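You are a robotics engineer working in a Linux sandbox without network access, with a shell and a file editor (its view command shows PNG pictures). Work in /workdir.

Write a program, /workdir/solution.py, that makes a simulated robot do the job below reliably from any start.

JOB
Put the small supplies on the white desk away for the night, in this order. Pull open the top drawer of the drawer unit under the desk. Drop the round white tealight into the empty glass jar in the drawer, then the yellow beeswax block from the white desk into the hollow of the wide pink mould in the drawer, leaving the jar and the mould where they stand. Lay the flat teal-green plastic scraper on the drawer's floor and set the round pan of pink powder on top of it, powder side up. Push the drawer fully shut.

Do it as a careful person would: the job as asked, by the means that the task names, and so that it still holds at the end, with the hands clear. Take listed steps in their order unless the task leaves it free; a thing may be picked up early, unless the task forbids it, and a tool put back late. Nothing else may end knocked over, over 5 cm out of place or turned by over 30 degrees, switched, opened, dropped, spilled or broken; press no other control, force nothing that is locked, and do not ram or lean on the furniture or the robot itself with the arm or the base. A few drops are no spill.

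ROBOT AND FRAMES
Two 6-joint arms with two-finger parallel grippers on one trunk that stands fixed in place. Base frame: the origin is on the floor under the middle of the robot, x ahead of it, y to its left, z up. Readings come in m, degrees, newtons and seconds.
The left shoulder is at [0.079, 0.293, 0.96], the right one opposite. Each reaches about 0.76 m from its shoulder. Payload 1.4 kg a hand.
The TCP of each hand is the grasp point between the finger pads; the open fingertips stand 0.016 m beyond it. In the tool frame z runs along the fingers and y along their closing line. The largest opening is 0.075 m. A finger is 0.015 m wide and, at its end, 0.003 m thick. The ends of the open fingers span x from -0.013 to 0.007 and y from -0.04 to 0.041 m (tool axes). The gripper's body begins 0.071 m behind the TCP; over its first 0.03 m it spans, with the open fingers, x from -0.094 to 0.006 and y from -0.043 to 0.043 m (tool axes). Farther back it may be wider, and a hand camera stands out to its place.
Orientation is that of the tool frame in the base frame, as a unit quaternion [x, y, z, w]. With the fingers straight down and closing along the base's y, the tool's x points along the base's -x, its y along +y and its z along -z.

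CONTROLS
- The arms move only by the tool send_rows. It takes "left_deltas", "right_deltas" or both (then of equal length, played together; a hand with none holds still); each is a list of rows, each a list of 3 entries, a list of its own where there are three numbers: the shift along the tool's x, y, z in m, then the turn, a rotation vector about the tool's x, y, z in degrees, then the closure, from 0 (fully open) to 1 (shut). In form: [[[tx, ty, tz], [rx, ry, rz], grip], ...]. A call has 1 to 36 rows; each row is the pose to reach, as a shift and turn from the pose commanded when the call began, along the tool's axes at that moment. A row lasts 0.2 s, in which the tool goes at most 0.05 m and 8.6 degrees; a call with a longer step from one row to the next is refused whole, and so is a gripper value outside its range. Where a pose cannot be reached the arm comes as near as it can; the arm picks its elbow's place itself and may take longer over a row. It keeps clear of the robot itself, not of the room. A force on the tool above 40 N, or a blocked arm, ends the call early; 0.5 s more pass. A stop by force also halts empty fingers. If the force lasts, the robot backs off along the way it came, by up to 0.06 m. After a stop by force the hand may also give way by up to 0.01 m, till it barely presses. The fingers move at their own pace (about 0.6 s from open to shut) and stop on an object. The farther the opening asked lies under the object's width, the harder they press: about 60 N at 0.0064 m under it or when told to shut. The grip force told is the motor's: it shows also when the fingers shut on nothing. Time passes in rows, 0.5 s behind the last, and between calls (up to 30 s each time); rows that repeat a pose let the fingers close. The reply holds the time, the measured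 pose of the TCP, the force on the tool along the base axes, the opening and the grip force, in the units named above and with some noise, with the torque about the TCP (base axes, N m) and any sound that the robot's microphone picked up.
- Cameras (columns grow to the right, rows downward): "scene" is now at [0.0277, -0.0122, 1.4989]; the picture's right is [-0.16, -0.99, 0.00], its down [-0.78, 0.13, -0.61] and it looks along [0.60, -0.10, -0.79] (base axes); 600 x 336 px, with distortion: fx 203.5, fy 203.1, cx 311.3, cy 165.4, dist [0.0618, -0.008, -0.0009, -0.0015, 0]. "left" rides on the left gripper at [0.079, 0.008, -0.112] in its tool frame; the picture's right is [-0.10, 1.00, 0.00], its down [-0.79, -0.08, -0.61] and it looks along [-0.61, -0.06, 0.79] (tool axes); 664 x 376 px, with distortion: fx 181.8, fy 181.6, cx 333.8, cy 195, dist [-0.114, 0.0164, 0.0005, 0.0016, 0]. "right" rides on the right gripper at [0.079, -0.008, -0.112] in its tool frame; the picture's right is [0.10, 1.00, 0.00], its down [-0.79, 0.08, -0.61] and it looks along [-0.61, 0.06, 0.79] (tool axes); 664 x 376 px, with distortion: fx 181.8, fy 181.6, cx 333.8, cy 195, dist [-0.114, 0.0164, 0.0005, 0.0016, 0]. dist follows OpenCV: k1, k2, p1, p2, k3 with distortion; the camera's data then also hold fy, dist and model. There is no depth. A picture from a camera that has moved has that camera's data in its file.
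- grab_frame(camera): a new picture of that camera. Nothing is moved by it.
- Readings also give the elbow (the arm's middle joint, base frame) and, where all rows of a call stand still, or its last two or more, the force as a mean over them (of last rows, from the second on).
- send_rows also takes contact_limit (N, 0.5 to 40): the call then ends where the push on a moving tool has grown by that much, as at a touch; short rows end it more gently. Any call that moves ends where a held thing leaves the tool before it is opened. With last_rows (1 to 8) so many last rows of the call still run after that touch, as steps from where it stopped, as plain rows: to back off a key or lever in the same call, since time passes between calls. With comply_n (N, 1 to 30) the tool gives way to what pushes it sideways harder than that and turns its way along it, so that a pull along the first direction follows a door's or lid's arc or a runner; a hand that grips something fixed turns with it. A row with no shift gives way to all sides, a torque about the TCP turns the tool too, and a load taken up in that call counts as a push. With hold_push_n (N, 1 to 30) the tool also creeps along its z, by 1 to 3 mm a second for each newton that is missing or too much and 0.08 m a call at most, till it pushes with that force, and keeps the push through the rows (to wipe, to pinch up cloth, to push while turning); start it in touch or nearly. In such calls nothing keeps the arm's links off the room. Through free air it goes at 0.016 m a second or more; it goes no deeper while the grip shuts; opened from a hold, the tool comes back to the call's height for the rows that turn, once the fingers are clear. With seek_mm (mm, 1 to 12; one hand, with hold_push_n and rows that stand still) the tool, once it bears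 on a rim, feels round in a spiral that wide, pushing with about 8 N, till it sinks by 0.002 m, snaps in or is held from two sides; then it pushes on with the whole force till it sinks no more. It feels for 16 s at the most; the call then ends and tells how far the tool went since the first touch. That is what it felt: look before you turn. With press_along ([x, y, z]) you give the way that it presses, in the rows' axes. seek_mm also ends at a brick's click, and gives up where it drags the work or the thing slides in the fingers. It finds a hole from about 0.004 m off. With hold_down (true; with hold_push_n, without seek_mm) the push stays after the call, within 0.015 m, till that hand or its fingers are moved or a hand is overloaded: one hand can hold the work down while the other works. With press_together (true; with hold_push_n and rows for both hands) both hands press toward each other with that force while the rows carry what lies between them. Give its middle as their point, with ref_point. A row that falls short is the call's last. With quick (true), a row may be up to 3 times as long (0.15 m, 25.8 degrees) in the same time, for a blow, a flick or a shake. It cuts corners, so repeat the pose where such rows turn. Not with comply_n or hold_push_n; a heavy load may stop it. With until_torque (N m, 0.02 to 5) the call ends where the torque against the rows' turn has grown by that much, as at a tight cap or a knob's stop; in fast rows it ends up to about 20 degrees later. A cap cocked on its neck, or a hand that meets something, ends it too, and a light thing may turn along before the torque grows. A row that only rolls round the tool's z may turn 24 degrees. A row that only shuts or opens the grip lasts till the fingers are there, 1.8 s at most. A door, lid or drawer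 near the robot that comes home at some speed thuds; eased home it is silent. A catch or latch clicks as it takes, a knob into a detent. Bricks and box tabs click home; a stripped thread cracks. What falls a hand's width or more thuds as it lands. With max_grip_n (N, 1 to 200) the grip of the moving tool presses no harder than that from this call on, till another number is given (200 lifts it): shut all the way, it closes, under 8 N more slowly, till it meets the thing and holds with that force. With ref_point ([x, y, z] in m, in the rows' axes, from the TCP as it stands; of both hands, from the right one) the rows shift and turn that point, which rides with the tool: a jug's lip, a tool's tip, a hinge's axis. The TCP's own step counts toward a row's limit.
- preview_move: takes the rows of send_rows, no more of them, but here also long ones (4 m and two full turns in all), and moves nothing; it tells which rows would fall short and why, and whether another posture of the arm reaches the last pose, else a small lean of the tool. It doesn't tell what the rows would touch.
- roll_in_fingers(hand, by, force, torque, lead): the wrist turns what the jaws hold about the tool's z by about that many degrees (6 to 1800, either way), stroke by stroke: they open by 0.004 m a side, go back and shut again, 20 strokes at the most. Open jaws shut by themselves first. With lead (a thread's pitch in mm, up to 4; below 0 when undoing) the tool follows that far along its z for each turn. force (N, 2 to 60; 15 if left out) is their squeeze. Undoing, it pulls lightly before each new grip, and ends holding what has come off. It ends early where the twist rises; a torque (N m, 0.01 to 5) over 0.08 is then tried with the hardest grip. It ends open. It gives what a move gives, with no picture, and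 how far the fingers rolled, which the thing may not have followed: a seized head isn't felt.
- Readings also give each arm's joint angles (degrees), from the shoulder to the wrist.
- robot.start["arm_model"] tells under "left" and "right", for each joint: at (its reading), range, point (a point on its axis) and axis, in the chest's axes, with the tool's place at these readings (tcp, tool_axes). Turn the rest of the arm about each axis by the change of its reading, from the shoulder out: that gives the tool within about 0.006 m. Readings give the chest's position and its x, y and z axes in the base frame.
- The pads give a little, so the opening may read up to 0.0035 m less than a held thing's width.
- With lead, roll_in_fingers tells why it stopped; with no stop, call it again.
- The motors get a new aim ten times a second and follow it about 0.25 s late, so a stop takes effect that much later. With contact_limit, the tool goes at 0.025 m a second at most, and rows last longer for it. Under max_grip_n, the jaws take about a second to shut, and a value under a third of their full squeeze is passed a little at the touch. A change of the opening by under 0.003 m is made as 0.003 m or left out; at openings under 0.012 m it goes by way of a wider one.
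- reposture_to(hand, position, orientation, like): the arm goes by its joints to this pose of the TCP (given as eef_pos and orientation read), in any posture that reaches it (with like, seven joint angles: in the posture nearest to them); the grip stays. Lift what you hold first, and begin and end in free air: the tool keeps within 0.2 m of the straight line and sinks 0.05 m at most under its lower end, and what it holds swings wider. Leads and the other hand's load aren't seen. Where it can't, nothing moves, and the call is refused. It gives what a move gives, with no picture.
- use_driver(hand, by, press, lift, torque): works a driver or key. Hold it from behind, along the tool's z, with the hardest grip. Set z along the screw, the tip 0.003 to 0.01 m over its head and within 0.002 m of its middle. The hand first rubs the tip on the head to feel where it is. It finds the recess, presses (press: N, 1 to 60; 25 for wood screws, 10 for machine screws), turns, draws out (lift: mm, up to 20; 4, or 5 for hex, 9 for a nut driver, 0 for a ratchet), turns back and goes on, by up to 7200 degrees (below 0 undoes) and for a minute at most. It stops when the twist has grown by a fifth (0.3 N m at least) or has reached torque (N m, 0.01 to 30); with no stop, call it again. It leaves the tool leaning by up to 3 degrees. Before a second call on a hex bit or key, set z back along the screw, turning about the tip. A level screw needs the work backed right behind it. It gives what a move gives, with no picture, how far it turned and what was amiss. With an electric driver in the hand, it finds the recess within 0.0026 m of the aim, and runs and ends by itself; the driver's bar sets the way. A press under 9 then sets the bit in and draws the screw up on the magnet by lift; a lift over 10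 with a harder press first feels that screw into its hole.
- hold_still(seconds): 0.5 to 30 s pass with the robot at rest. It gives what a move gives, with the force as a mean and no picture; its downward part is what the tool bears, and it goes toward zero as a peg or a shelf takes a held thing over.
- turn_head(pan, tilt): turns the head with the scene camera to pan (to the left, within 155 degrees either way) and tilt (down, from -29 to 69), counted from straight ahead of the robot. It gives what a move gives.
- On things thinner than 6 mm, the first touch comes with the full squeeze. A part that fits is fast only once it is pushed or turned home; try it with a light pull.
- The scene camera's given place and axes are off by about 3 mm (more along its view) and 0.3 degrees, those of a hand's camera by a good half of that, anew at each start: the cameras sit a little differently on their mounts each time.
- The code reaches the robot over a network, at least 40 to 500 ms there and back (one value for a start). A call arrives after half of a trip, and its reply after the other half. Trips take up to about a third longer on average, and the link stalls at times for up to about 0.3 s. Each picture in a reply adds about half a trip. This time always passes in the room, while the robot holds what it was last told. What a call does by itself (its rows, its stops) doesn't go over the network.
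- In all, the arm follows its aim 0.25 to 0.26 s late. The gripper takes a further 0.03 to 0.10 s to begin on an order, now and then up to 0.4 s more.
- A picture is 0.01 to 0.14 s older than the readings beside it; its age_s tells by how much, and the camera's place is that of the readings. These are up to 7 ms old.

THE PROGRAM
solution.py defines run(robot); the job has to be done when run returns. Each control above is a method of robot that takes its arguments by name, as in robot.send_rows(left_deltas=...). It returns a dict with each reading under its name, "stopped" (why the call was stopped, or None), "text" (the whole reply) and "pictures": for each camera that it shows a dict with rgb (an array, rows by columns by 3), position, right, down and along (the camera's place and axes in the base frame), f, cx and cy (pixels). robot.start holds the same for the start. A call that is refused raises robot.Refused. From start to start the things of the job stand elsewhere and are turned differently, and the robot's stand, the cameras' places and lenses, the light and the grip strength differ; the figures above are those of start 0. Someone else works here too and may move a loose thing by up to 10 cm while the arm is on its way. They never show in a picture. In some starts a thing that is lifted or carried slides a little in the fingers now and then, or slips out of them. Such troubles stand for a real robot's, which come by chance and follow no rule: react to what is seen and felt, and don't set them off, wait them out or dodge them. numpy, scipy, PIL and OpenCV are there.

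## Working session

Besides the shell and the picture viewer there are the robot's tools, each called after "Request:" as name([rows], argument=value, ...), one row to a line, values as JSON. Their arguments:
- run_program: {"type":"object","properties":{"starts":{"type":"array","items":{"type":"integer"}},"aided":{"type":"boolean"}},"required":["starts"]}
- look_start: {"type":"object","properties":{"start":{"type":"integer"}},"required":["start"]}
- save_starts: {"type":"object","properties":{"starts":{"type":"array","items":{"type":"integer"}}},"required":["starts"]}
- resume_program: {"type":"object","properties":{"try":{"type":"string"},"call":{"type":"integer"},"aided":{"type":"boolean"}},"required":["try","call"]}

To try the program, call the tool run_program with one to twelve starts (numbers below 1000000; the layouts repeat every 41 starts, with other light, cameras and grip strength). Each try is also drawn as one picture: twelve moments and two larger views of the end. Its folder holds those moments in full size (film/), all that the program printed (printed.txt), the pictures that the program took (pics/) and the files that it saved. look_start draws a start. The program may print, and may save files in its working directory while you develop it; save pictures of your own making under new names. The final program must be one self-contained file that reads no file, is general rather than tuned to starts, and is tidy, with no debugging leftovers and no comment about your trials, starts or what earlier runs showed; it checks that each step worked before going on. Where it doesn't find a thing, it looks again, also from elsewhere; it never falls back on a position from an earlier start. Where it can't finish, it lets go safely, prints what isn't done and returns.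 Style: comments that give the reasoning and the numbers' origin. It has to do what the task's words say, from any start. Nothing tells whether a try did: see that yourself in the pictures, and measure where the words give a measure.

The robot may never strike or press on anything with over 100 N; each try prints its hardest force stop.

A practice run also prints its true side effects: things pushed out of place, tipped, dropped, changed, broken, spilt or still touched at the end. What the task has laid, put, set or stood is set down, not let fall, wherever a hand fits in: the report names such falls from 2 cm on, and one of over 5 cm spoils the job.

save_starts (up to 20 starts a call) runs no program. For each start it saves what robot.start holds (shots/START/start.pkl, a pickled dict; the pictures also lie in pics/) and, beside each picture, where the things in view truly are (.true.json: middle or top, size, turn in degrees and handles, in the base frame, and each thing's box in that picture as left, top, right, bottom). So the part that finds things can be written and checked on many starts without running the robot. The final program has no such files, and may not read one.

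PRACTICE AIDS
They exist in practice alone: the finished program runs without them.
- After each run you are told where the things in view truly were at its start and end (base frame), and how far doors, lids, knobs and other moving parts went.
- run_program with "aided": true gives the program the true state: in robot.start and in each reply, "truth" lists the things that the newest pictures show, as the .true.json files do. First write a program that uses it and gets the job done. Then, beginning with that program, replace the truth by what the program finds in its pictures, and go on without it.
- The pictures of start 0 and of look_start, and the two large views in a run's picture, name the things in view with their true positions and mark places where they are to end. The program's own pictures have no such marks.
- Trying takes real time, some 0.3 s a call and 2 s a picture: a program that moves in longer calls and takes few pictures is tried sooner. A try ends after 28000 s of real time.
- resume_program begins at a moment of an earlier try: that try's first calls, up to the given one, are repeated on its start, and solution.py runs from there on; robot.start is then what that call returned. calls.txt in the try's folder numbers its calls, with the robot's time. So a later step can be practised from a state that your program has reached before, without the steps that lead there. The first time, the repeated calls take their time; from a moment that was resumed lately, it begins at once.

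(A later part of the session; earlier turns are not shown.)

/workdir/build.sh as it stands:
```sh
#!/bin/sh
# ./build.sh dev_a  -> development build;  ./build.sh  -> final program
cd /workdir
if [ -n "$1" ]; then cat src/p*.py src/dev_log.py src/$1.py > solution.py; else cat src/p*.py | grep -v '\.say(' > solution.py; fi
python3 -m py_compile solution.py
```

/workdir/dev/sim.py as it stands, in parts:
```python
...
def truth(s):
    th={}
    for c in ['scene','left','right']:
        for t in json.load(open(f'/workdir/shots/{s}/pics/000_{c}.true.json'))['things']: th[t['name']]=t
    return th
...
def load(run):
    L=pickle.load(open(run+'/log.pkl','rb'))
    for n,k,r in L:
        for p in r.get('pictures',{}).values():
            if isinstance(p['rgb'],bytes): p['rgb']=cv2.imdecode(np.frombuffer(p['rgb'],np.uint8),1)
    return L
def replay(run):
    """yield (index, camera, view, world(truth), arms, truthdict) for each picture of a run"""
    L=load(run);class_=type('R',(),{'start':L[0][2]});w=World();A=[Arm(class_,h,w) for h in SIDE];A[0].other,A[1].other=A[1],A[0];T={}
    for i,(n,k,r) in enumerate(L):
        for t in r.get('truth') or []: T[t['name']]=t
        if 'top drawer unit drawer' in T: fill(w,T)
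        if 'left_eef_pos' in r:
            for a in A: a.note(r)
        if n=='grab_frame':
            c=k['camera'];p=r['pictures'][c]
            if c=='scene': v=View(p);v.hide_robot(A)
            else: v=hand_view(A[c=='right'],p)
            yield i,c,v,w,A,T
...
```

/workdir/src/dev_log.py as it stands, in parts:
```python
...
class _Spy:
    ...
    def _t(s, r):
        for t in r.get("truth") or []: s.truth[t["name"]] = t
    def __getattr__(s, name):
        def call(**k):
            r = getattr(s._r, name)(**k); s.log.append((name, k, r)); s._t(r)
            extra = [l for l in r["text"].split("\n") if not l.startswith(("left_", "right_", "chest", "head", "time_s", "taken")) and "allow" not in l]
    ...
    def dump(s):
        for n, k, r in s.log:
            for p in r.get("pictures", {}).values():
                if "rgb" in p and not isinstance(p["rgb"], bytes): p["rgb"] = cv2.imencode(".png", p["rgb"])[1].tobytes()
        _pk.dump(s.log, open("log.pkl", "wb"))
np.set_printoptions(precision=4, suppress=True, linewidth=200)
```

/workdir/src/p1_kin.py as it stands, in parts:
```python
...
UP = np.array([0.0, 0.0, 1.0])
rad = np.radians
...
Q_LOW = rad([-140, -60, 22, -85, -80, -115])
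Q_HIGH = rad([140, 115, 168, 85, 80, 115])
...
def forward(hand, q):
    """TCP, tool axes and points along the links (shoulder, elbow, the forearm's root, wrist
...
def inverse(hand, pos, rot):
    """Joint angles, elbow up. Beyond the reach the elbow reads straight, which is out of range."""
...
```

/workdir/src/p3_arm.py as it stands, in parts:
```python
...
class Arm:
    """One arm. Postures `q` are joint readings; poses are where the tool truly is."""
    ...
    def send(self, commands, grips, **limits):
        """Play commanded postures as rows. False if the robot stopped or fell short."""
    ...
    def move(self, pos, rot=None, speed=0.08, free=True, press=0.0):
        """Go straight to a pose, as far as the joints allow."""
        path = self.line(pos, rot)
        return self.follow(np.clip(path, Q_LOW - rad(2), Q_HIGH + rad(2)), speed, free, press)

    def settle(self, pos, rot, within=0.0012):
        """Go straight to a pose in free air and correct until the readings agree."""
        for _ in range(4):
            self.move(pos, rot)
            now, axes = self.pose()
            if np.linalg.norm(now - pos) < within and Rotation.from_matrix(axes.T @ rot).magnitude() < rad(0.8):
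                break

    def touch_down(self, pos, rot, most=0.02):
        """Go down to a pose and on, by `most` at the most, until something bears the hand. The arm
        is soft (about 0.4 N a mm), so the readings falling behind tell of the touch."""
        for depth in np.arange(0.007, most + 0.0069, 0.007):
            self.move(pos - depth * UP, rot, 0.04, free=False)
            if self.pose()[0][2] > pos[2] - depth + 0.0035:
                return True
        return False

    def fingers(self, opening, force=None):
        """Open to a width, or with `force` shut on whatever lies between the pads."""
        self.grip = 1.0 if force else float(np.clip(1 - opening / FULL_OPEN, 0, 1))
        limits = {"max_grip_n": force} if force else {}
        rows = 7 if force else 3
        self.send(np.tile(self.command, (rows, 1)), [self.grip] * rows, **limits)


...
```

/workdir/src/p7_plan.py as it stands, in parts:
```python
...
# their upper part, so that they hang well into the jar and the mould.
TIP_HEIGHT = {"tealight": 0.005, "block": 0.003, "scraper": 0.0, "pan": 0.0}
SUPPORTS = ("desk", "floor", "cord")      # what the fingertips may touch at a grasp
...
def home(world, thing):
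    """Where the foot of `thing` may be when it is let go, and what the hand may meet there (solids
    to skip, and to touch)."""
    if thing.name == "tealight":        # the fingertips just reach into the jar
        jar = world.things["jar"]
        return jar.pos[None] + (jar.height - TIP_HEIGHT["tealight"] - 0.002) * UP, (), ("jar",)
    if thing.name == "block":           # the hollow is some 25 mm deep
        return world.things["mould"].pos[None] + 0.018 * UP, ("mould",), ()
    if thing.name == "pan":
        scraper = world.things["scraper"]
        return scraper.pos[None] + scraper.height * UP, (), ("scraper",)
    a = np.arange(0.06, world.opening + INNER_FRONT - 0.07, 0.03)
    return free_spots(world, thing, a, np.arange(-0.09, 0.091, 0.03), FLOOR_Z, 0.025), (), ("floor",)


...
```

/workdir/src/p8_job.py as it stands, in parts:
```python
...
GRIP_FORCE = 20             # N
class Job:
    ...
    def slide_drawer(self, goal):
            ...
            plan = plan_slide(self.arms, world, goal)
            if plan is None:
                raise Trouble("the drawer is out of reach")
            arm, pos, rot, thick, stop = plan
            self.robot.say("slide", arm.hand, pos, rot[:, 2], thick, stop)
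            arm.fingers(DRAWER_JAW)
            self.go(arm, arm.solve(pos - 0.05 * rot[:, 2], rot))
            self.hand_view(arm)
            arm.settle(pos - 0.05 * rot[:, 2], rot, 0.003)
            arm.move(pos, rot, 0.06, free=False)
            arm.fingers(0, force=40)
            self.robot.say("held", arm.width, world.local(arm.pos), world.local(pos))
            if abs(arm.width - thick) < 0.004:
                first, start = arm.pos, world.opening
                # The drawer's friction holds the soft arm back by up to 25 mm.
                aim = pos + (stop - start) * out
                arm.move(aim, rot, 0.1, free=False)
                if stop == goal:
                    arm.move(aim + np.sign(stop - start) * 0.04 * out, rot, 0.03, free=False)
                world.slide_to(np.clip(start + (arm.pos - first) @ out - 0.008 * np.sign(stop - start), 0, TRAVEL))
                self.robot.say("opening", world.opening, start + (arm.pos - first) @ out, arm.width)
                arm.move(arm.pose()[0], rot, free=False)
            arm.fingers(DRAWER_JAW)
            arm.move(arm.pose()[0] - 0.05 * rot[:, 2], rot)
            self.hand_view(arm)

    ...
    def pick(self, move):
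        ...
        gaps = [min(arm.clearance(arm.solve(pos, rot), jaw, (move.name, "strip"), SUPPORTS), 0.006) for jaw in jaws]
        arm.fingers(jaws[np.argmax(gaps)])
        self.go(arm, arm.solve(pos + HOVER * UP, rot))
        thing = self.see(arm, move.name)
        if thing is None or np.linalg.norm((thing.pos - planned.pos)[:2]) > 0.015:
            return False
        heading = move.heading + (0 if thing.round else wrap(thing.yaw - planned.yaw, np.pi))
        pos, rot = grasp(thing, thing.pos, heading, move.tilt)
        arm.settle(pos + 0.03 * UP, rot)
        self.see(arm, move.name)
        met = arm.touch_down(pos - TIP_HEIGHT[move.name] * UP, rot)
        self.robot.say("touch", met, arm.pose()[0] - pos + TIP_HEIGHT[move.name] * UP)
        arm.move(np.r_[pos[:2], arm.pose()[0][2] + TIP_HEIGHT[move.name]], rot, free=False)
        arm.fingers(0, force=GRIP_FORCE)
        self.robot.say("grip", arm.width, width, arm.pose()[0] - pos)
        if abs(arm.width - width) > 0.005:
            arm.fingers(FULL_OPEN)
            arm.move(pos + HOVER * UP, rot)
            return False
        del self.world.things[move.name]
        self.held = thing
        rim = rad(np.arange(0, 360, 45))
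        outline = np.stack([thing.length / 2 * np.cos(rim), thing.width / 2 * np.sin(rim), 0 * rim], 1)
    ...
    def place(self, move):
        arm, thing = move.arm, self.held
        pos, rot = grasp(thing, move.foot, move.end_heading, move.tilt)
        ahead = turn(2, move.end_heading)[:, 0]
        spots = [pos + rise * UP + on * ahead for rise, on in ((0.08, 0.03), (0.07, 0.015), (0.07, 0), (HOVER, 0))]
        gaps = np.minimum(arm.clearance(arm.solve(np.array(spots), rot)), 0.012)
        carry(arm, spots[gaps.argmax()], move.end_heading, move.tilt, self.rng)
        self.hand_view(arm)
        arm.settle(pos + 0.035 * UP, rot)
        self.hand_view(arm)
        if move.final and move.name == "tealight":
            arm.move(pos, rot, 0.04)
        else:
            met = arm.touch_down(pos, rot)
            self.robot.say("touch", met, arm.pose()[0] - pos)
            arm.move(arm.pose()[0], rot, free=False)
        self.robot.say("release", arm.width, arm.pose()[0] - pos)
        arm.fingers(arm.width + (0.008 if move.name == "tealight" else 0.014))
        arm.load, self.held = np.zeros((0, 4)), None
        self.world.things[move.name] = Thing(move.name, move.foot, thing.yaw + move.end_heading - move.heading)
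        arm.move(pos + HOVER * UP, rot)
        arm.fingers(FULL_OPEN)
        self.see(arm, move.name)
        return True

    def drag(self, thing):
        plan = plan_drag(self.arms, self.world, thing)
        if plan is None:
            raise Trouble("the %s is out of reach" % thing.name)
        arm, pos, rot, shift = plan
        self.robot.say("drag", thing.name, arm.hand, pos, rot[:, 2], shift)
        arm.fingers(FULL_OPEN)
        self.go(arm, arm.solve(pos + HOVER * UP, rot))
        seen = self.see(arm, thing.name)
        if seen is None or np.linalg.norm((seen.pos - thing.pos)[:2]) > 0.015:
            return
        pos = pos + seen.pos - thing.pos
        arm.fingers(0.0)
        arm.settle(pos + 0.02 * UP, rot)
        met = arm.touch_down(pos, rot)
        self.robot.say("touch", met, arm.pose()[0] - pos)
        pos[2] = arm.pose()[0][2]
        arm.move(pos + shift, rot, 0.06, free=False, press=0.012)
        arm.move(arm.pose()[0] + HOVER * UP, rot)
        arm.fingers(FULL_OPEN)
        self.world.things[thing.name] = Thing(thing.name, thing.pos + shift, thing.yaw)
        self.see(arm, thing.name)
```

Request:
run_program(starts=[0,8], aided=true)

```text
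start 0: the program ran to its end; ended at 125 s after 57 calls; force stops 0; side effects: none; picture: runs/009_start0/film.png
truly, at the start (base frame, m): top drawer unit drawer middle [0.84, 0.162, 0.554], slid to 0.0 (shut 0.0, open 0.535); tealight middle [0.496, 0.151, 0.758], turned -144.0 degrees; yellow beeswax block middle [0.725, 0.203, 0.758], turned 144.0 degrees; green plastic wax scraper middle [0.712, 0.298, 0.753], turned 61.0 degrees; pan of pink mica middle [0.56, 0.299, 0.756], turned 38.0 degrees
truly, at the end (base frame, m): top drawer unit drawer middle [0.462, -0.217, 0.554], slid to 0.535 (shut 0.0, open 0.535); tealight middle [0.589, -0.226, 0.553], turned -166.0 degrees; spare candle jar middle [0.59, -0.219, 0.571], turned -171.0 degrees; yellow beeswax block middle [0.725, 0.203, 0.758], turned 144.0 degrees; flat pink lotus mould middle [0.587, -0.035, 0.555], turned -13.0 degrees; green plastic wax scraper middle [0.712, 0.298, 0.753], turned 61.0 degrees; top drawer unit drawer inside top [0.508, -0.171, 0.537], turned -45.0 degrees; pan of pink mica middle [0.56, 0.299, 0.756], turned 38.0 degrees; small weighing cup middle [-0.149, 0.665, 0.773], turned -45.0 degrees; red glue tape roller middle [0.811, 0.122, 0.758], turned -45.0 degrees; yellow beeswax block middle [-0.193, 0.766, 0.758], turned -50.0 degrees
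truly, parts that move: top drawer unit drawer slides from 0 (shut) to 535 (open) mm: 0 at the start, 0 to 535 on the way, 535 at the end; middle drawer unit drawer slides from 0 (shut) to 535 (open) mm: 0 at the start, 0 to 0 on the way, 0 at the end; back wick peg jaw turns from 0 (shut) to 14 (open) degrees: -0 at the start, -0 to -0 on the way, -0 at the end; middle wick peg jaw turns from 0 (shut) to 14 (open) degrees: -0 at the start, -0 to -0 on the way, -0 at the end; front wick peg jaw turns from 0 (shut) to 14 (open) degrees: -0 at the start, -0 to -0 on the way, -0 at the end; dial turns from 0 (shut) to 355 (open) degrees: 0 at the start, 0 to 0 on the way, 0 at the end; fan rotor turns from 0 (shut) to 360 (open) degrees: 0 at the start, 0 to 0 on the way, 0 at the end
Traceback (most recent call last):
  File "solution.py", line 1194, in run
    for n in ('tealight','block','scraper','pan'): j.put(n)
                                                   ~~~~~^^^
  File "solution.py", line 1048, in put
    self.drag(thing)
    ~~~~~~~~~^^^^^^^
  File "solution.py", line 1116, in drag
    raise Trouble("the %s is out of reach" % thing.name)
<run_path>.Trouble: the block is out of reach

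start 8: the program ran to its end; ended at 142 s after 68 calls; force stops 0; side effects: tape roller was pushed out of place; spare jar was pushed out of place; spare jar is still touched; picture: runs/009_start8/film.png
truly, at the start (base frame, m): top drawer unit drawer middle [0.48, 0.508, 0.554], slid to 0.0 (shut 0.0, open 0.535); tealight middle [0.533, 0.326, 0.758], turned 172.0 degrees; yellow beeswax block middle [0.623, 0.33, 0.758], turned 136.0 degrees; green plastic wax scraper middle [0.41, 0.297, 0.753], turned -79.0 degrees; pan of pink mica middle [0.351, 0.403, 0.756], turned -178.0 degrees; warming plate cord middle [0.34, 0.599, 0.757]; red glue tape roller middle [0.595, 0.398, 0.758], turned 0.0 degrees; dial middle [0.49, 0.7, 0.798], turned to 0.0 degrees (shut 0.0, open 355.0); kitchen timer middle [0.49, 0.7, 0.767], turned 0.0 degrees
truly, at the end (base frame, m): top drawer unit drawer middle [0.48, -0.027, 0.554], slid to 0.535 (shut 0.0, open 0.535); tealight middle [0.625, 0.453, 0.788], turned -101.0 degrees; spare candle jar middle [0.622, 0.452, 0.808], turned -135.0 degrees; yellow beeswax block middle [0.613, 0.469, 0.758], turned 177.0 degrees; flat pink lotus mould middle [0.421, 0.03, 0.555], turned 168.0 degrees; green plastic wax scraper middle [0.41, 0.297, 0.753], turned -79.0 degrees; top drawer unit drawer inside top [0.48, 0.038, 0.537], turned 0.0 degrees; pan of pink mica middle [0.351, 0.403, 0.756], turned -178.0 degrees; red glue tape roller middle [0.599, 0.5, 0.758], turned 8.0 degrees; warming plate plug middle [0.658, 0.674, 0.807], turned 0.0 degrees; dial middle [0.49, 0.7, 0.798], turned to 0.0 degrees (shut 0.0, open 355.0); kitchen timer middle [0.49, 0.7, 0.767], turned 0.0 degrees; warming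 plate cord middle [0.34, 0.599, 0.757]
truly, parts that move: top drawer unit drawer slides from 0 (shut) to 535 (open) mm: 0 at the start, 0 to 535 on the way, 535 at the end; dial turns from 0 (shut) to 355 (open) degrees: 0 at the start, 0 to 0 on the way, 0 at the end; fan button slides from 0 (shut) to 2 (open) mm: -0 at the start, -0 to -0 on the way, -0 at the end; fan rotor turns from 0 (shut) to 360 (open) degrees: 0 at the start, 0 to 0 on the way, 0 at the end; middle drawer unit drawer slides from 0 (shut) to 535 (open) mm: 0 at the start, 0 to 0 on the way, 0 at the end; middle wick peg jaw turns from 0 (shut) to 14 (open) degrees: -0 at the start, -0 to -0 on the way, -0 at the end; back wick peg jaw turns from 0 (shut) to 14 (open) degrees: -0 at the start, -0 to -0 on the way, -0 at the end; front wick peg jaw turns from 0 (shut) to 14 (open) degrees: -0 at the start, -0 to -0 on the way, -0 at the end
Traceback (most recent call last):
  File "solution.py", line 1194, in run
    for n in ('tealight','block','scraper','pan'): j.put(n)
                                                   ~~~~~^^^
  File "solution.py", line 1048, in put
    self.drag(thing)
    ~~~~~~~~~^^^^^^^
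  File "solution.py", line 1116, in drag
    raise Trouble("the %s is out of reach" % thing.name)
<run_path>.Trouble: the block is out of reach
```

```bash
cd /workdir; wc -l solution.py; tail -n +14 runs/009_start0/trace.txt | cut -c1-150; echo; tail -n +28 runs/009_start8/trace.txt | cut -c1-150
```

```text
1201 solution.py
held 0.0117 [-0.0001  0.0007  0.5655] [-0.0015  0.0003  0.5687]
  #13 36.8 r n=36 [0.3038, -0.3746, 0.574] F[3.2, 6.4, -2.0] w=0.0118 g=36.3  
  #14 38.4 r n=5 [0.2739, -0.4069, 0.5759] F[4.8, 5.0, -0.2] w=0.0117 g=36.2  
  #15 41.6 r n=13 [0.2627, -0.4166, 0.5774] F[26.9, 14.5, -8.6] w=0.0118 g=36.7  
opening 0.5330073982858275 0.5410073982858276 0.0118
  #16 43.5 r n=7 [0.2641, -0.4132, 0.5778] F[0.3, -0.5, -5.2] w=0.0118 g=37.0  
  #17 45.4 r n=3 [0.2641, -0.4127, 0.5778] F[0.2, -0.2, -0.9] w=0.0418 g=0.1  
  #18 47.3 r n=7 [0.2292, -0.428, 0.6099] F[0.6, 0.8, -2.9] w=0.0418 g=0.0  
  #19 grab_frame {'camera': 'right'} 
  #20 48.7 l n=3 [0.0658, 0.5275, 1.025] F[0.7, 1.6, 0.3] w=0.075 g=0.0  
  #21 52.7 r n=17 [0.0671, -0.529, 1.0268] F[-0.4, 1.2, -2.5] w=0.0418 g=0.0  
  #22 54.1 r n=3 [0.0666, -0.5292, 1.0271] F[0.2, 0.0, -2.3] w=0.0748 g=0.1  
  #23 turn_head {'pan': -18.931427611937362, 'tilt': 61.81619479191887} 
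  #24 grab_frame {'camera': 'scene'} 
  #25 60.6 r n=22 [0.5143, -0.2096, 0.7071] F[-6.4, -2.5, 2.4] w=0.0748 g=0.1  
  #26 grab_frame {'camera': 'right'} 
  #27 65.1 r n=19 [0.585, -0.0604, 0.9721] F[6.2, 3.8, 0.3] w=0.0748 g=0.0  
  #28 grab_frame {'camera': 'right'} 
  #29 71.2 r n=26 [0.0692, -0.5309, 1.0289] F[1.1, -4.1, 1.5] w=0.0748 g=0.0  
  #30 76.1 l n=21 [0.5918, 0.2829, 0.8269] F[-10.3, 0.6, -0.1] w=0.075 g=0.0  
  #31 grab_frame {'camera': 'left'} 
jar [-0.3633  0.0919  0.537 ] -36.0
mould [-0.4913 -0.0403  0.537 ] 122.0
move tealight right [40. 30.  0.] [ 0.59  -0.219  0.598] True
  #32 77.5 r n=3 [0.0691, -0.5306, 1.0288] F[0.6, -2.5, 1.6] w=0.0748 g=0.0  
  #33 82.5 l n=22 [0.0666, 0.528, 1.0253] F[1.6, 3.5, 3.0] w=0.075 g=0.1  
  #34 89.5 r n=32 [0.4876, 0.1489, 0.8202] F[-0.6, -0.5, 0.6] w=0.0748 g=0.0  
  #35 grab_frame {'camera': 'right'} 
  #36 91.1 r n=4 [0.4862, 0.1437, 0.7983] F[0.3, 1.9, 1.9] w=0.0748 g=0.0  
  #37 92.3 r n=3 [0.4853, 0.1435, 0.7932] F[1.0, 0.0, -1.6] w=0.0748 g=0.0  
  #38 93.6 r n=3 [0.4871, 0.1476, 0.8019] F[2.9, 2.6, -1.8] w=0.0748 g=0.0  
  #39 94.8 r n=3 [0.4906, 0.1472, 0.8022] F[1.7, 3.0, -1.8] w=0.0748 g=0.1  
  #40 grab_frame {'camera': 'right'} 
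  #41 97.3 r n=9 [0.4887, 0.1474, 0.7635] F[-5.0, -5.4, 2.3] w=0.0748 g=0.1  
touch True [ 0.0003  0.0008 -0.0029]
  #42 98.5 r n=3 [0.4886, 0.1458, 0.765] F[-0.6, 0.6, -3.1] w=0.0748 g=0.1  
  #43 103.1 r n=7 [0.4882, 0.1447, 0.7669] F[2.8, 1.8, -0.1] w=0.0369 g=17.4  
grip 0.0369 0.038 [-0.0002 -0.0019 -0.0045]
  #44 105.1 r n=7 [0.4861, 0.1456, 0.8134] F[2.0, 1.7, -3.2] w=0.0369 g=17.4  
  #45 grab_frame {'camera': 'right'} 
  #46 111.4 r n=24 [0.6119, -0.219, 0.7029] F[0.2, 0.7, 1.3] w=0.0369 g=17.4  
  #47 grab_frame {'camera': 'right'} 
  #48 113.6 r n=7 [0.5803, -0.2197, 0.6534] F[0.4, -0.9, 0.9] w=0.0369 g=17.3  
  #49 114.8 r n=3 [0.5802, -0.2197, 0.6532] F[-4.0, -1.2, 1.7] w=0.0369 g=17.2  
  #50 116.0 r n=3 [0.5803, -0.2202, 0.6536] F[-2.8, -1.2, -0.2] w=0.0369 g=16.8  
  #51 117.1 r n=3 [0.5815, -0.2199, 0.6544] F[1.4, 0.2, -1.5] w=0.0369 g=17.1  
  #52 grab_frame {'camera': 'right'} 
  #53 119.5 r n=8 [0.5775, -0.2202, 0.6167] F[-2.6, 0.4, 2.9] w=0.0369 g=17.6  
release 0.0369 [-0.0037 -0.0012 -0.0027]
  #54 120.7 r n=3 [0.5799, -0.2198, 0.6176] F[-3.1, -1.1, 2.9] w=0.0449 g=0.1  
  #55 122.7 r n=7 [0.5865, -0.2184, 0.6752] F[3.7, -0.2, -3.3] w=0.0449 g=0.1  
  #56 124.9 r n=3 [0.5866, -0.2194, 0.6749] F[-0.1, 0.3, 0.0] w=0.0749 g=0.1  
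  #57 grab_frame {'camera': 'right'} 

  #25 grab_frame {'camera': 'scene'} 
  #26 66.1 l n=27 [0.5018, 0.0617, 0.7074] F[2.7, -1.9, 0.8] w=0.075 g=0.1  
  #27 grab_frame {'camera': 'left'} 
  #28 70.0 l n=14 [0.5144, 0.4202, 0.8469] F[-5.0, -2.7, -2.1] w=0.075 g=0.2  
  #29 grab_frame {'camera': 'left'} 
  #30 73.8 l n=14 [0.2865, 0.409, 0.8464] F[3.7, 0.9, -1.4] w=0.075 g=0.0  
  #31 grab_frame {'camera': 'left'} 
jar [-0.417  0.128  0.537] 216.0
mould [-0.333 -0.059  0.537] 258.00000000000006
move tealight left [ 25.   0. 345.] [0.608 0.114 0.598] True
  #32 75.4 l n=3 [0.2864, 0.409, 0.8464] F[3.5, 1.0, -0.9] w=0.075 g=0.1  
  #33 78.3 l n=11 [0.5309, 0.3255, 0.822] F[-2.7, 0.3, 0.8] w=0.075 g=0.0  
  #34 grab_frame {'camera': 'left'} 
  #35 80.1 l n=4 [0.5283, 0.3266, 0.8035] F[0.2, -0.3, 1.5] w=0.075 g=0.1  
  #36 81.3 l n=3 [0.526, 0.3258, 0.7991] F[-4.0, 0.5, 0.7] w=0.075 g=0.0  
  #37 82.6 l n=3 [0.5252, 0.3263, 0.8006] F[3.6, -0.2, -2.6] w=0.075 g=0.0  
  #38 83.8 l n=3 [0.5287, 0.3265, 0.8019] F[0.2, 1.1, -1.4] w=0.075 g=0.0  
  #39 grab_frame {'camera': 'left'} 
  #40 86.6 l n=9 [0.5262, 0.3264, 0.7666] F[-2.4, 0.2, 6.0] w=0.0749 g=0.1  
touch True [-0.0016  0.0004 -0.0006]
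  #41 87.8 l n=3 [0.5253, 0.3256, 0.7688] F[2.9, 0.8, -4.0] w=0.075 g=0.1  
  #42 92.5 l n=7 [0.527, 0.3264, 0.7716] F[1.3, -0.8, -0.1] w=0.0371 g=15.7  
grip 0.0371 0.038 [-0.0008  0.0004 -0.0006]
  #43 94.8 l n=7 [0.5263, 0.326, 0.82] F[6.3, 0.3, -2.4] w=0.0371 g=16.4  
  #44 grab_frame {'camera': 'left'} 
  #45 99.6 l n=17 [0.6177, 0.1111, 0.6901] F[4.9, -2.7, -1.3] w=0.0371 g=15.7  
  #46 grab_frame {'camera': 'left'} 
  #47 101.8 l n=6 [0.6002, 0.1153, 0.6536] F[6.9, -3.4, -2.6] w=0.0371 g=16.1  
  #48 103.0 l n=3 [0.6007, 0.1173, 0.6512] F[-9.3, 2.2, 3.8] w=0.0371 g=15.9  
  #49 104.3 l n=3 [0.6011, 0.1161, 0.6534] F[11.1, -3.2, -5.1] w=0.0371 g=15.9  
  #50 105.5 l n=3 [0.6066, 0.1122, 0.6598] F[-9.2, 3.6, 1.9] w=0.0371 g=15.5  
  #51 grab_frame {'camera': 'left'} 
  #52 108.6 l n=8 [0.6017, 0.1164, 0.6169] F[-12.9, 4.8, 4.7] w=0.0371 g=15.9  
release 0.0371 [-0.0012  0.001  -0.0033]
  #53 110.9 l n=3 [0.6017, 0.1156, 0.6177] F[-0.7, 0.9, -0.5] w=0.0445 g=0.0  
  #54 113.0 l n=7 [0.5973, 0.1179, 0.6628] F[7.7, -3.9, -5.1] w=0.0445 g=0.0  
  #55 119.5 l n=3 [0.5942, 0.1188, 0.6603] F[0.2, -0.9, -0.4] w=0.0452 g=0.1  
  #56 grab_frame {'camera': 'left'} 
move block left [ 25. 316.   0.] [0.421 0.03  0.555] True
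  #57 121.1 l n=3 [0.5941, 0.1189, 0.6602] F[-0.7, 0.4, -1.3] w=0.0452 g=0.1  
  #58 124.0 l n=11 [0.6178, 0.2835, 0.8297] F[4.4, -2.7, 2.8] w=0.0455 g=0.0  
  #59 grab_frame {'camera': 'left'} 
drag block left [0.6179 0.3487 0.7825] [ 0.2548 -0.0455 -0.9659] [-0.17  0.    0.  ]
  #60 125.9 l n=3 [0.6225, 0.3201, 0.83] F[-1.3, -1.3, 3.3] w=0.0455 g=0.1  
  #61 131.3 l n=23 [0.6158, 0.35, 0.8342] F[1.1, 1.5, -2.2] w=0.0456 g=0.1  
  #62 grab_frame {'camera': 'left'} 
drag block left [0.5919 0.4024 0.7833] [ 0.2574  0.2252 -0.9397] [-0.0996 -0.0836  0.    ]
  #63 133.2 l n=3 [0.6158, 0.3499, 0.8344] F[3.5, 0.9, -1.7] w=0.0456 g=0.0  
  #64 136.7 l n=14 [0.586, 0.4014, 0.8304] F[-8.4, 0.0, -0.2] w=0.0458 g=0.1  
  #65 grab_frame {'camera': 'left'} 
drag block left [0.6027 0.4544 0.7824] [ 0.3313 -0.0851 -0.9397] [-0.25  0.    0.  ]
  #66 138.6 l n=3 [0.5862, 0.4014, 0.8305] F[-6.4, -1.0, -0.2] w=0.0458 g=0.2  
  #67 141.6 l n=11 [0.6069, 0.4573, 0.8476] F[8.4, 5.1, 6.7] w=0.0458 g=0.0  
  #68 grab_frame {'camera': 'left'} 
```

View /workdir/runs/009_start8/film.png

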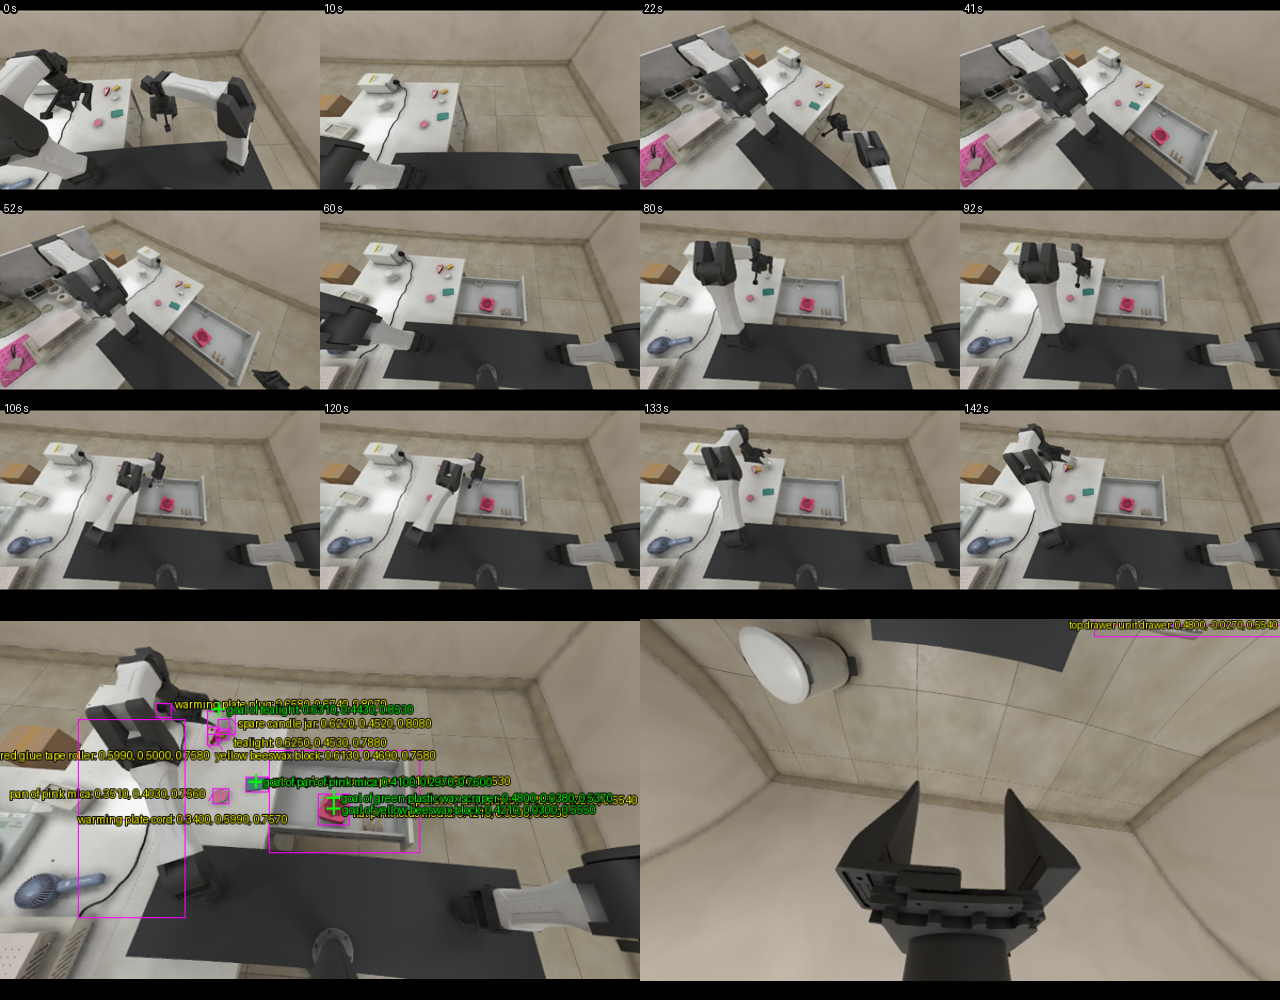

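```bash
cd /workdir
python3 - <<'E'
exec(open('/workdir/dev/sim.py').read())
L=load('runs/008_start0')
for i in (13,14,15,16): print(L[i][2]['right_joint angles'], np.degrees(inverse('right',np.array(L[i][2]['right_eef_pos']),Rotation.from_quat(L[i][2]['right_orientation']).as_matrix())))
print(L[15][2]['text'][:600])
E
python3 - <<'E'
p='/workdir/src/p7_plan.py';s=open(p).read()
s=s.replace('''    if thing.name == "tealight":        # the fingertips just reach into the jar
        jar = world.things["jar"]
        return jar.pos[None] + (jar.height - TIP_HEIGHT["tealight"] - 0.002) * UP, (), ("jar",)''','''    if thing.name == "tealight":        # fingers that opened inside the jar would wedge in it
        jar = world.things["jar"]
        return jar.pos[None] + (jar.height - TIP_HEIGHT["tealight"] + 0.003) * UP, (), ("jar",)''')
s=s.replace('"tealight": 0.005','"tealight": 0.006')
open(p,'w').write(s)
p='/workdir/src/p8_job.py';s=open(p).read()
s=s.replace('''                if stop == goal:
                    arm.move(aim + np.sign(stop - start) * 0.04 * out, rot, 0.03, free=False)
''','''                for _ in range(6 if stop == goal else 0):
                    before = arm.pos
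                    arm.nudge(np.sign(stop - start) * 0.012 * out)
                    if np.linalg.norm(arm.pos - before) < 0.005:
                        break
''')
s=s.replace("arm.settle(pos - 0.05 * rot[:, 2], rot, 0.003)","arm.move(pos - 0.03 * rot[:, 2], rot)")
s=s.replace("arm.settle(pos + 0.03 * UP, rot)","arm.move(pos + 0.025 * UP, rot)").replace("arm.settle(pos + 0.035 * UP, rot)","arm.move(pos + 0.03 * UP, rot)").replace("arm.settle(pos + 0.02 * UP, rot)","arm.move(pos + 0.02 * UP, rot)")
s=s.replace("        arm.fingers(0, force=GRIP_FORCE)\n","        arm.fingers(0, force=GRIP_FORCE)\n")
open(p,'w').write(s)
p='/workdir/src/p3_arm.py';s=open(p).read()
a=s.index("    def settle(");b=s.index("    def touch_down")
s=s[:a]+'''    def nudge(self, shift):
        """Move the command on by `shift`, slowly, wherever the arm itself has got to."""
        pos, rot, _ = forward(self.hand, self.command)
        rows = inverse(self.hand, pos + np.linspace(0, 1, 4)[1:, None] * shift, np.stack([rot] * 3))
        return self.send(np.clip(rows, Q_LOW - rad(2), Q_HIGH + rad(2)), [self.grip] * 3)

'''+s[b:]
open(p,'w').write(s)
s=open('/workdir/src/dev_log.py').read()
s=s.replace('''        for t in r.get("truth") or []: s.truth[t["name"]] = t''','''        for t in r.get("truth") or []:
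            d = s.truth.get("top drawer unit drawer")
            if t["name"] == "yellow beeswax block" and d and np.cross(d["axis"], np.subtract(t["centre"], d["centre"]))[2] < -0.9: continue
            s.truth[t["name"]] = t''')
s=s.replace('''        _pk.dump(s.log, open("log.pkl", "wb"))''','''        _pk.dump(s.log, open("log.pkl", "wb")); _pk.dump(_MOVES, open("moves.pkl", "wb"))
_MOVES = []
_follow = Arm.follow
def _f(self, path, speed=0.15, free=True, press=0.0):
    q0, c0, b0 = self.q.copy(), self.command.copy(), self.band.copy()
    ok = _follow(self, path, speed, free, press)
    _MOVES.append(dict(hand=self.hand, q0=q0, c0=c0, band=b0, path=path[-12:], c=self.command.copy(), q=self.q.copy(), free=free, ok=ok, speed=speed, shift=self.shift.copy(), n=len(self.robot.log)))
    return ok
Arm.follow = _f''')
open('/workdir/src/dev_log.py','w').write(s)
s=open('/workdir/dev/sim.py').read()
s=s.replace("        for t in r.get('truth') or []: T[t['name']]=t\n","""        for t in r.get('truth') or []:
            d=T.get('top drawer unit drawer')
            if t['name']=='yellow beeswax block' and d and np.cross(d['axis'],np.subtract(t['centre'],d['centre']))[2]<-0.9: continue
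            T[t['name']]=t
""")
open('/workdir/dev/sim.py','w').write(s)
E
./build.sh dev_a
```

```text
[-48.0, 82.0, 0.0, 121.1, -30.7, 36.5, 5.0] [-47.995  81.982 121.126 -30.66   53.487   5.032]
[-58.2, 81.5, 0.0, 116.6, -12.8, 35.1, -11.2] [-58.249  81.511 116.64  -12.87   54.958 -11.221]
[-58.1, 81.5, 0.0, 116.8, -13.2, 34.9, -11.1] [-58.124  81.514 116.692 -13.054  55.128 -11.156]
[-67.5, 74.5, 0.0, 117.5, 3.6, 39.7, -25.1] [-67.609  74.447 117.573   3.497  50.269 -25.044]
time_s: 39.4
left_eef_pos: [0.0659, 0.5277, 1.0251]
left_orientation: [-0.693, 0.718, 0.037, 0.043]
left_force: [-0.2, 2.4, 0.5]
left_mean force: [0.51, 1.81, 0.79]
left_moment: [0.01, 0.01, 0.07]
left_width: 0.075
left_grip_force: 0.0
left_joint angles: [-88.7, -5.2, 0.0, 98.4, 80.3, 89.5, -0.7]
left_elbow: [0.0601, 0.2962, 1.223]
right_eef_pos: [0.2788, -0.4027, 0.576]
right_orientation: [0.372, 0.804, 0.403, 0.23]
right_force: [1.2, 1.0, 0.4]
right_mean force: [0.42, -0.02, -0.05]
right_moment: [0.02, -0.01, -0.03]
right_width: 0.0417
right_grip_force: 0.0
right_joint angles: [-58.1, 81.5, 
```

Request:
run_program(starts=[0,8,7,22], aided=true)

```text
start 0: the program ran to its end; ended at 405 s after 213 calls; force stops 0; side effects: none; picture: runs/010_start0/film.png
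truly, at the start (base frame, m): top drawer unit drawer middle [0.84, 0.162, 0.554], slid to 0.0 (shut 0.0, open 0.535); tealight middle [0.496, 0.151, 0.758], turned -144.0 degrees; yellow beeswax block middle [0.725, 0.203, 0.758], turned 144.0 degrees; green plastic wax scraper middle [0.712, 0.298, 0.753], turned 61.0 degrees; pan of pink mica middle [0.56, 0.299, 0.756], turned 38.0 degrees
truly, at the end (base frame, m): top drawer unit drawer middle [0.462, -0.217, 0.554], slid to 0.535 (shut 0.0, open 0.535); tealight middle [0.585, -0.219, 0.553], turned -172.0 degrees; spare candle jar middle [0.59, -0.219, 0.571], turned -171.0 degrees; yellow beeswax block middle [0.48, 0.225, 0.758], turned -135.0 degrees; flat pink lotus mould middle [0.587, -0.035, 0.555], turned -13.0 degrees; green plastic wax scraper middle [0.712, 0.298, 0.753], turned 61.0 degrees; top drawer unit drawer inside top [0.508, -0.171, 0.537], turned -45.0 degrees; pan of pink mica middle [0.56, 0.299, 0.756], turned 38.0 degrees; warming plate cord middle [0.805, 0.325, 0.757]; red glue tape roller middle [0.811, 0.122, 0.758], turned -45.0 degrees
truly, parts that move: top drawer unit drawer slides from 0 (shut) to 535 (open) mm: 0 at the start, 0 to 535 on the way, 535 at the end; middle drawer unit drawer slides from 0 (shut) to 535 (open) mm: 0 at the start, 0 to 0 on the way, 0 at the end; back wick peg jaw turns from 0 (shut) to 14 (open) degrees: -0 at the start, -0 to -0 on the way, -0 at the end; middle wick peg jaw turns from 0 (shut) to 14 (open) degrees: -0 at the start, -0 to -0 on the way, -0 at the end; front wick peg jaw turns from 0 (shut) to 14 (open) degrees: -0 at the start, -0 to -0 on the way, -0 at the end; fan rotor turns from 0 (shut) to 360 (open) degrees: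 0 at the start, 0 to 0 on the way, 0 at the end; dial turns from 0 (shut) to 355 (open) degrees: 0 at the start, 0 to 0 on the way, 0 at the end; wick case lid turns from 0 (shut) to 125 (open) degrees: -0 at the start, -0 to -0 on the way, -0 at the end
Traceback (most recent call last):
  File "solution.py", line 1206, in run
    for n in ('tealight','block','scraper','pan'): j.put(n)
                                                   ~~~~~^^^
  File "solution.py", line 1054, in put
    raise Trouble("the %s could not be put in its place" % name)
<run_path>.Trouble: the block could not be put in its place

start 8: the program ran to its end; ended at 265 s after 131 calls; force stops 0; side effects: none; picture: runs/010_start8/film.png
truly, at the start (base frame, m): top drawer unit drawer middle [0.48, 0.508, 0.554], slid to 0.0 (shut 0.0, open 0.535); tealight middle [0.533, 0.326, 0.758], turned 172.0 degrees; yellow beeswax block middle [0.623, 0.33, 0.758], turned 136.0 degrees; green plastic wax scraper middle [0.41, 0.297, 0.753], turned -79.0 degrees; pan of pink mica middle [0.351, 0.403, 0.756], turned -178.0 degrees; warming plate cord middle [0.34, 0.599, 0.757]; red glue tape roller middle [0.595, 0.398, 0.758], turned 0.0 degrees; dial middle [0.49, 0.7, 0.798], turned to 0.0 degrees (shut 0.0, open 355.0); kitchen timer middle [0.49, 0.7, 0.767], turned 0.0 degrees
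truly, at the end (base frame, m): top drawer unit drawer middle [0.48, 0.508, 0.554], slid to 0.0005 (shut 0.0, open 0.535); tealight middle [0.616, 0.648, 0.553], turned 163.0 degrees; spare candle jar middle [0.608, 0.649, 0.571], turned 126.0 degrees; yellow beeswax block middle [0.422, 0.567, 0.56], turned 180.0 degrees; flat pink lotus mould middle [0.421, 0.565, 0.555], turned 168.0 degrees; green plastic wax scraper middle [0.522, 0.675, 0.541], turned -15.0 degrees; pan of pink mica middle [0.521, 0.678, 0.55], turned -177.0 degrees; blue hand fan middle [0.053, 0.725, 0.768], turned 16.0 degrees; warming plate middle [-0.163, 0.688, 0.804], turned 2.0 degrees; warming plate cord middle [0.34, 0.599, 0.757]
truly, parts that move: top drawer unit drawer slides from 0 (shut) to 535 (open) mm: 0 at the start, 0 to 535 on the way, 0.5 at the end; dial turns from 0 (shut) to 355 (open) degrees: 0 at the start, 0 to 0 on the way, 0 at the end; fan button slides from 0 (shut) to 2 (open) mm: -0 at the start, -0 to -0 on the way, -0 at the end; fan rotor turns from 0 (shut) to 360 (open) degrees: 0 at the start, 0 to 0 on the way, 0 at the end; middle drawer unit drawer slides from 0 (shut) to 535 (open) mm: 0 at the start, 0 to 0 on the way, 0 at the end; middle wick peg jaw turns from 0 (shut) to 14 (open) degrees: -0 at the start, -0 to -0 on the way, -0 at the end; front wick peg jaw turns from 0 (shut) to 14 (open) degrees: -0 at the start, -0 to -0 on the way, -0 at the end; back wick peg jaw turns from 0 (shut) to 14 (open) degrees: -0 at the start, -0 to -0 on the way, -0 at the end

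start 7: the program ran to its end; ended at 368 s after 178 calls; force stops 1, the hardest at 40 N; side effects: none; picture: runs/010_start7/film.png
truly, at the start (base frame, m): top drawer unit drawer middle [0.47, -0.658, 0.554], slid to 0.0 (shut 0.0, open 0.535); tealight middle [0.523, -0.52, 0.758], turned -81.0 degrees; yellow beeswax block middle [0.355, -0.572, 0.758], turned 113.0 degrees; green plastic wax scraper middle [0.468, -0.603, 0.753], turned 63.0 degrees; pan of pink mica middle [0.696, -0.503, 0.756], turned 170.0 degrees; red glue tape roller middle [0.355, -0.683, 0.758], turned 180.0 degrees
truly, at the end (base frame, m): top drawer unit drawer middle [0.47, -0.658, 0.554], slid to 0.0001 (shut 0.0, open 0.535); green plastic wax scraper middle [0.432, -0.615, 0.753], turned 57.0 degrees; pan of pink mica middle [0.436, -0.593, 0.761], turned 69.0 degrees; red glue tape roller middle [0.355, -0.683, 0.758], turned 180.0 degrees; warming plate plug middle [0.292, -0.824, 0.807], turned 180.0 degrees
truly, parts that move: top drawer unit drawer slides from 0 (shut) to 535 (open) mm: 0 at the start, 0 to 535 on the way, 0.1 at the end; middle drawer unit drawer slides from 0 (shut) to 535 (open) mm: 0 at the start, 0 to 0 on the way, 0 at the end; back wick peg jaw turns from 0 (shut) to 14 (open) degrees: -0 at the start, -0 to -0 on the way, -0 at the end; middle wick peg jaw turns from 0 (shut) to 14 (open) degrees: -0 at the start, -0 to -0 on the way, -0 at the end; front wick peg jaw turns from 0 (shut) to 14 (open) degrees: -0 at the start, -0 to -0 on the way, -0 at the end; dial turns from 0 (shut) to 355 (open) degrees: 0 at the start, 0 to 0 on the way, 0 at the end

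start 22: the program ran to its end; ended at 330 s after 130 calls; force stops 0; side effects: none; picture: runs/010_start22/film.png
truly, at the start (base frame, m): top drawer unit drawer middle [0.798, -0.204, 0.554], slid to 0.0 (shut 0.0, open 0.535); tealight middle [0.733, 0.04, 0.758], turned 121.0 degrees; yellow beeswax block middle [0.572, -0.238, 0.758], turned 162.0 degrees; green plastic wax scraper middle [0.732, -0.114, 0.753], turned 177.0 degrees; pan of pink mica middle [0.651, -0.041, 0.756], turned 54.0 degrees
truly, at the end (base frame, m): top drawer unit drawer middle [0.419, 0.175, 0.554], slid to 0.535 (shut 0.0, open 0.535); tealight middle [0.77, 0.024, 0.758], turned 156.0 degrees; spare candle jar middle [0.464, -0.047, 0.571], turned 37.0 degrees; yellow beeswax block middle [0.572, -0.238, 0.758], turned 162.0 degrees; flat pink lotus mould middle [0.601, 0.083, 0.555], turned -123.0 degrees; green plastic wax scraper middle [0.732, -0.114, 0.753], turned 177.0 degrees; top drawer unit drawer inside top [0.465, 0.129, 0.537], turned -135.0 degrees; pan of pink mica middle [0.651, -0.041, 0.756], turned 54.0 degrees; back wick peg jaw middle [0.45, 0.301, 0.542], turned to -0.0 degrees (shut 0.0, open 14.0); wooden wick peg middle [0.446, 0.309, 0.542], turned -129.0 degrees; middle wick peg jaw middle [0.427, 0.324, 0.542], turned to -0.0 degrees (shut 0.0, open 14.0); wooden wick peg middle [0.424, 0.331, 0.542], turned -132.0 degrees; front wick peg jaw middle [0.405, 0.346, 0.542], turned to -0.0 degrees (shut 0.0, open 14.0); wooden wick peg middle [0.401, 0.354, 0.542], turned -135.0 degrees; red glue tape roller middle [0.704, -0.273, 0.758], turned -135.0 degrees
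truly, parts that move: top drawer unit drawer slides from 0 (shut) to 535 (open) mm: 0 at the start, 0 to 535 on the way, 535 at the end; middle drawer unit drawer slides from 0 (shut) to 535 (open) mm: 0 at the start, 0 to 0 on the way, 0 at the end; back wick peg jaw turns from 0 (shut) to 14 (open) degrees: -0 at the start, -0 to -0 on the way, -0 at the end; dial turns from 0 (shut) to 355 (open) degrees: 0 at the start, 0 to 0 on the way, 0 at the end; middle wick peg jaw turns from 0 (shut) to 14 (open) degrees: -0 at the start, -0 to -0 on the way, -0 at the end; front wick peg jaw turns from 0 (shut) to 14 (open) degrees: -0 at the start, -0 to -0 on the way, -0 at the end
Traceback (most recent call last):
  File "solution.py", line 1206, in run
    for n in ('tealight','block','scraper','pan'): j.put(n)
                                                   ~~~~~^^^
  File "solution.py", line 1054, in put
    raise Trouble("the %s could not be put in its place" % name)
<run_path>.Trouble: the tealight could not be put in its place
```

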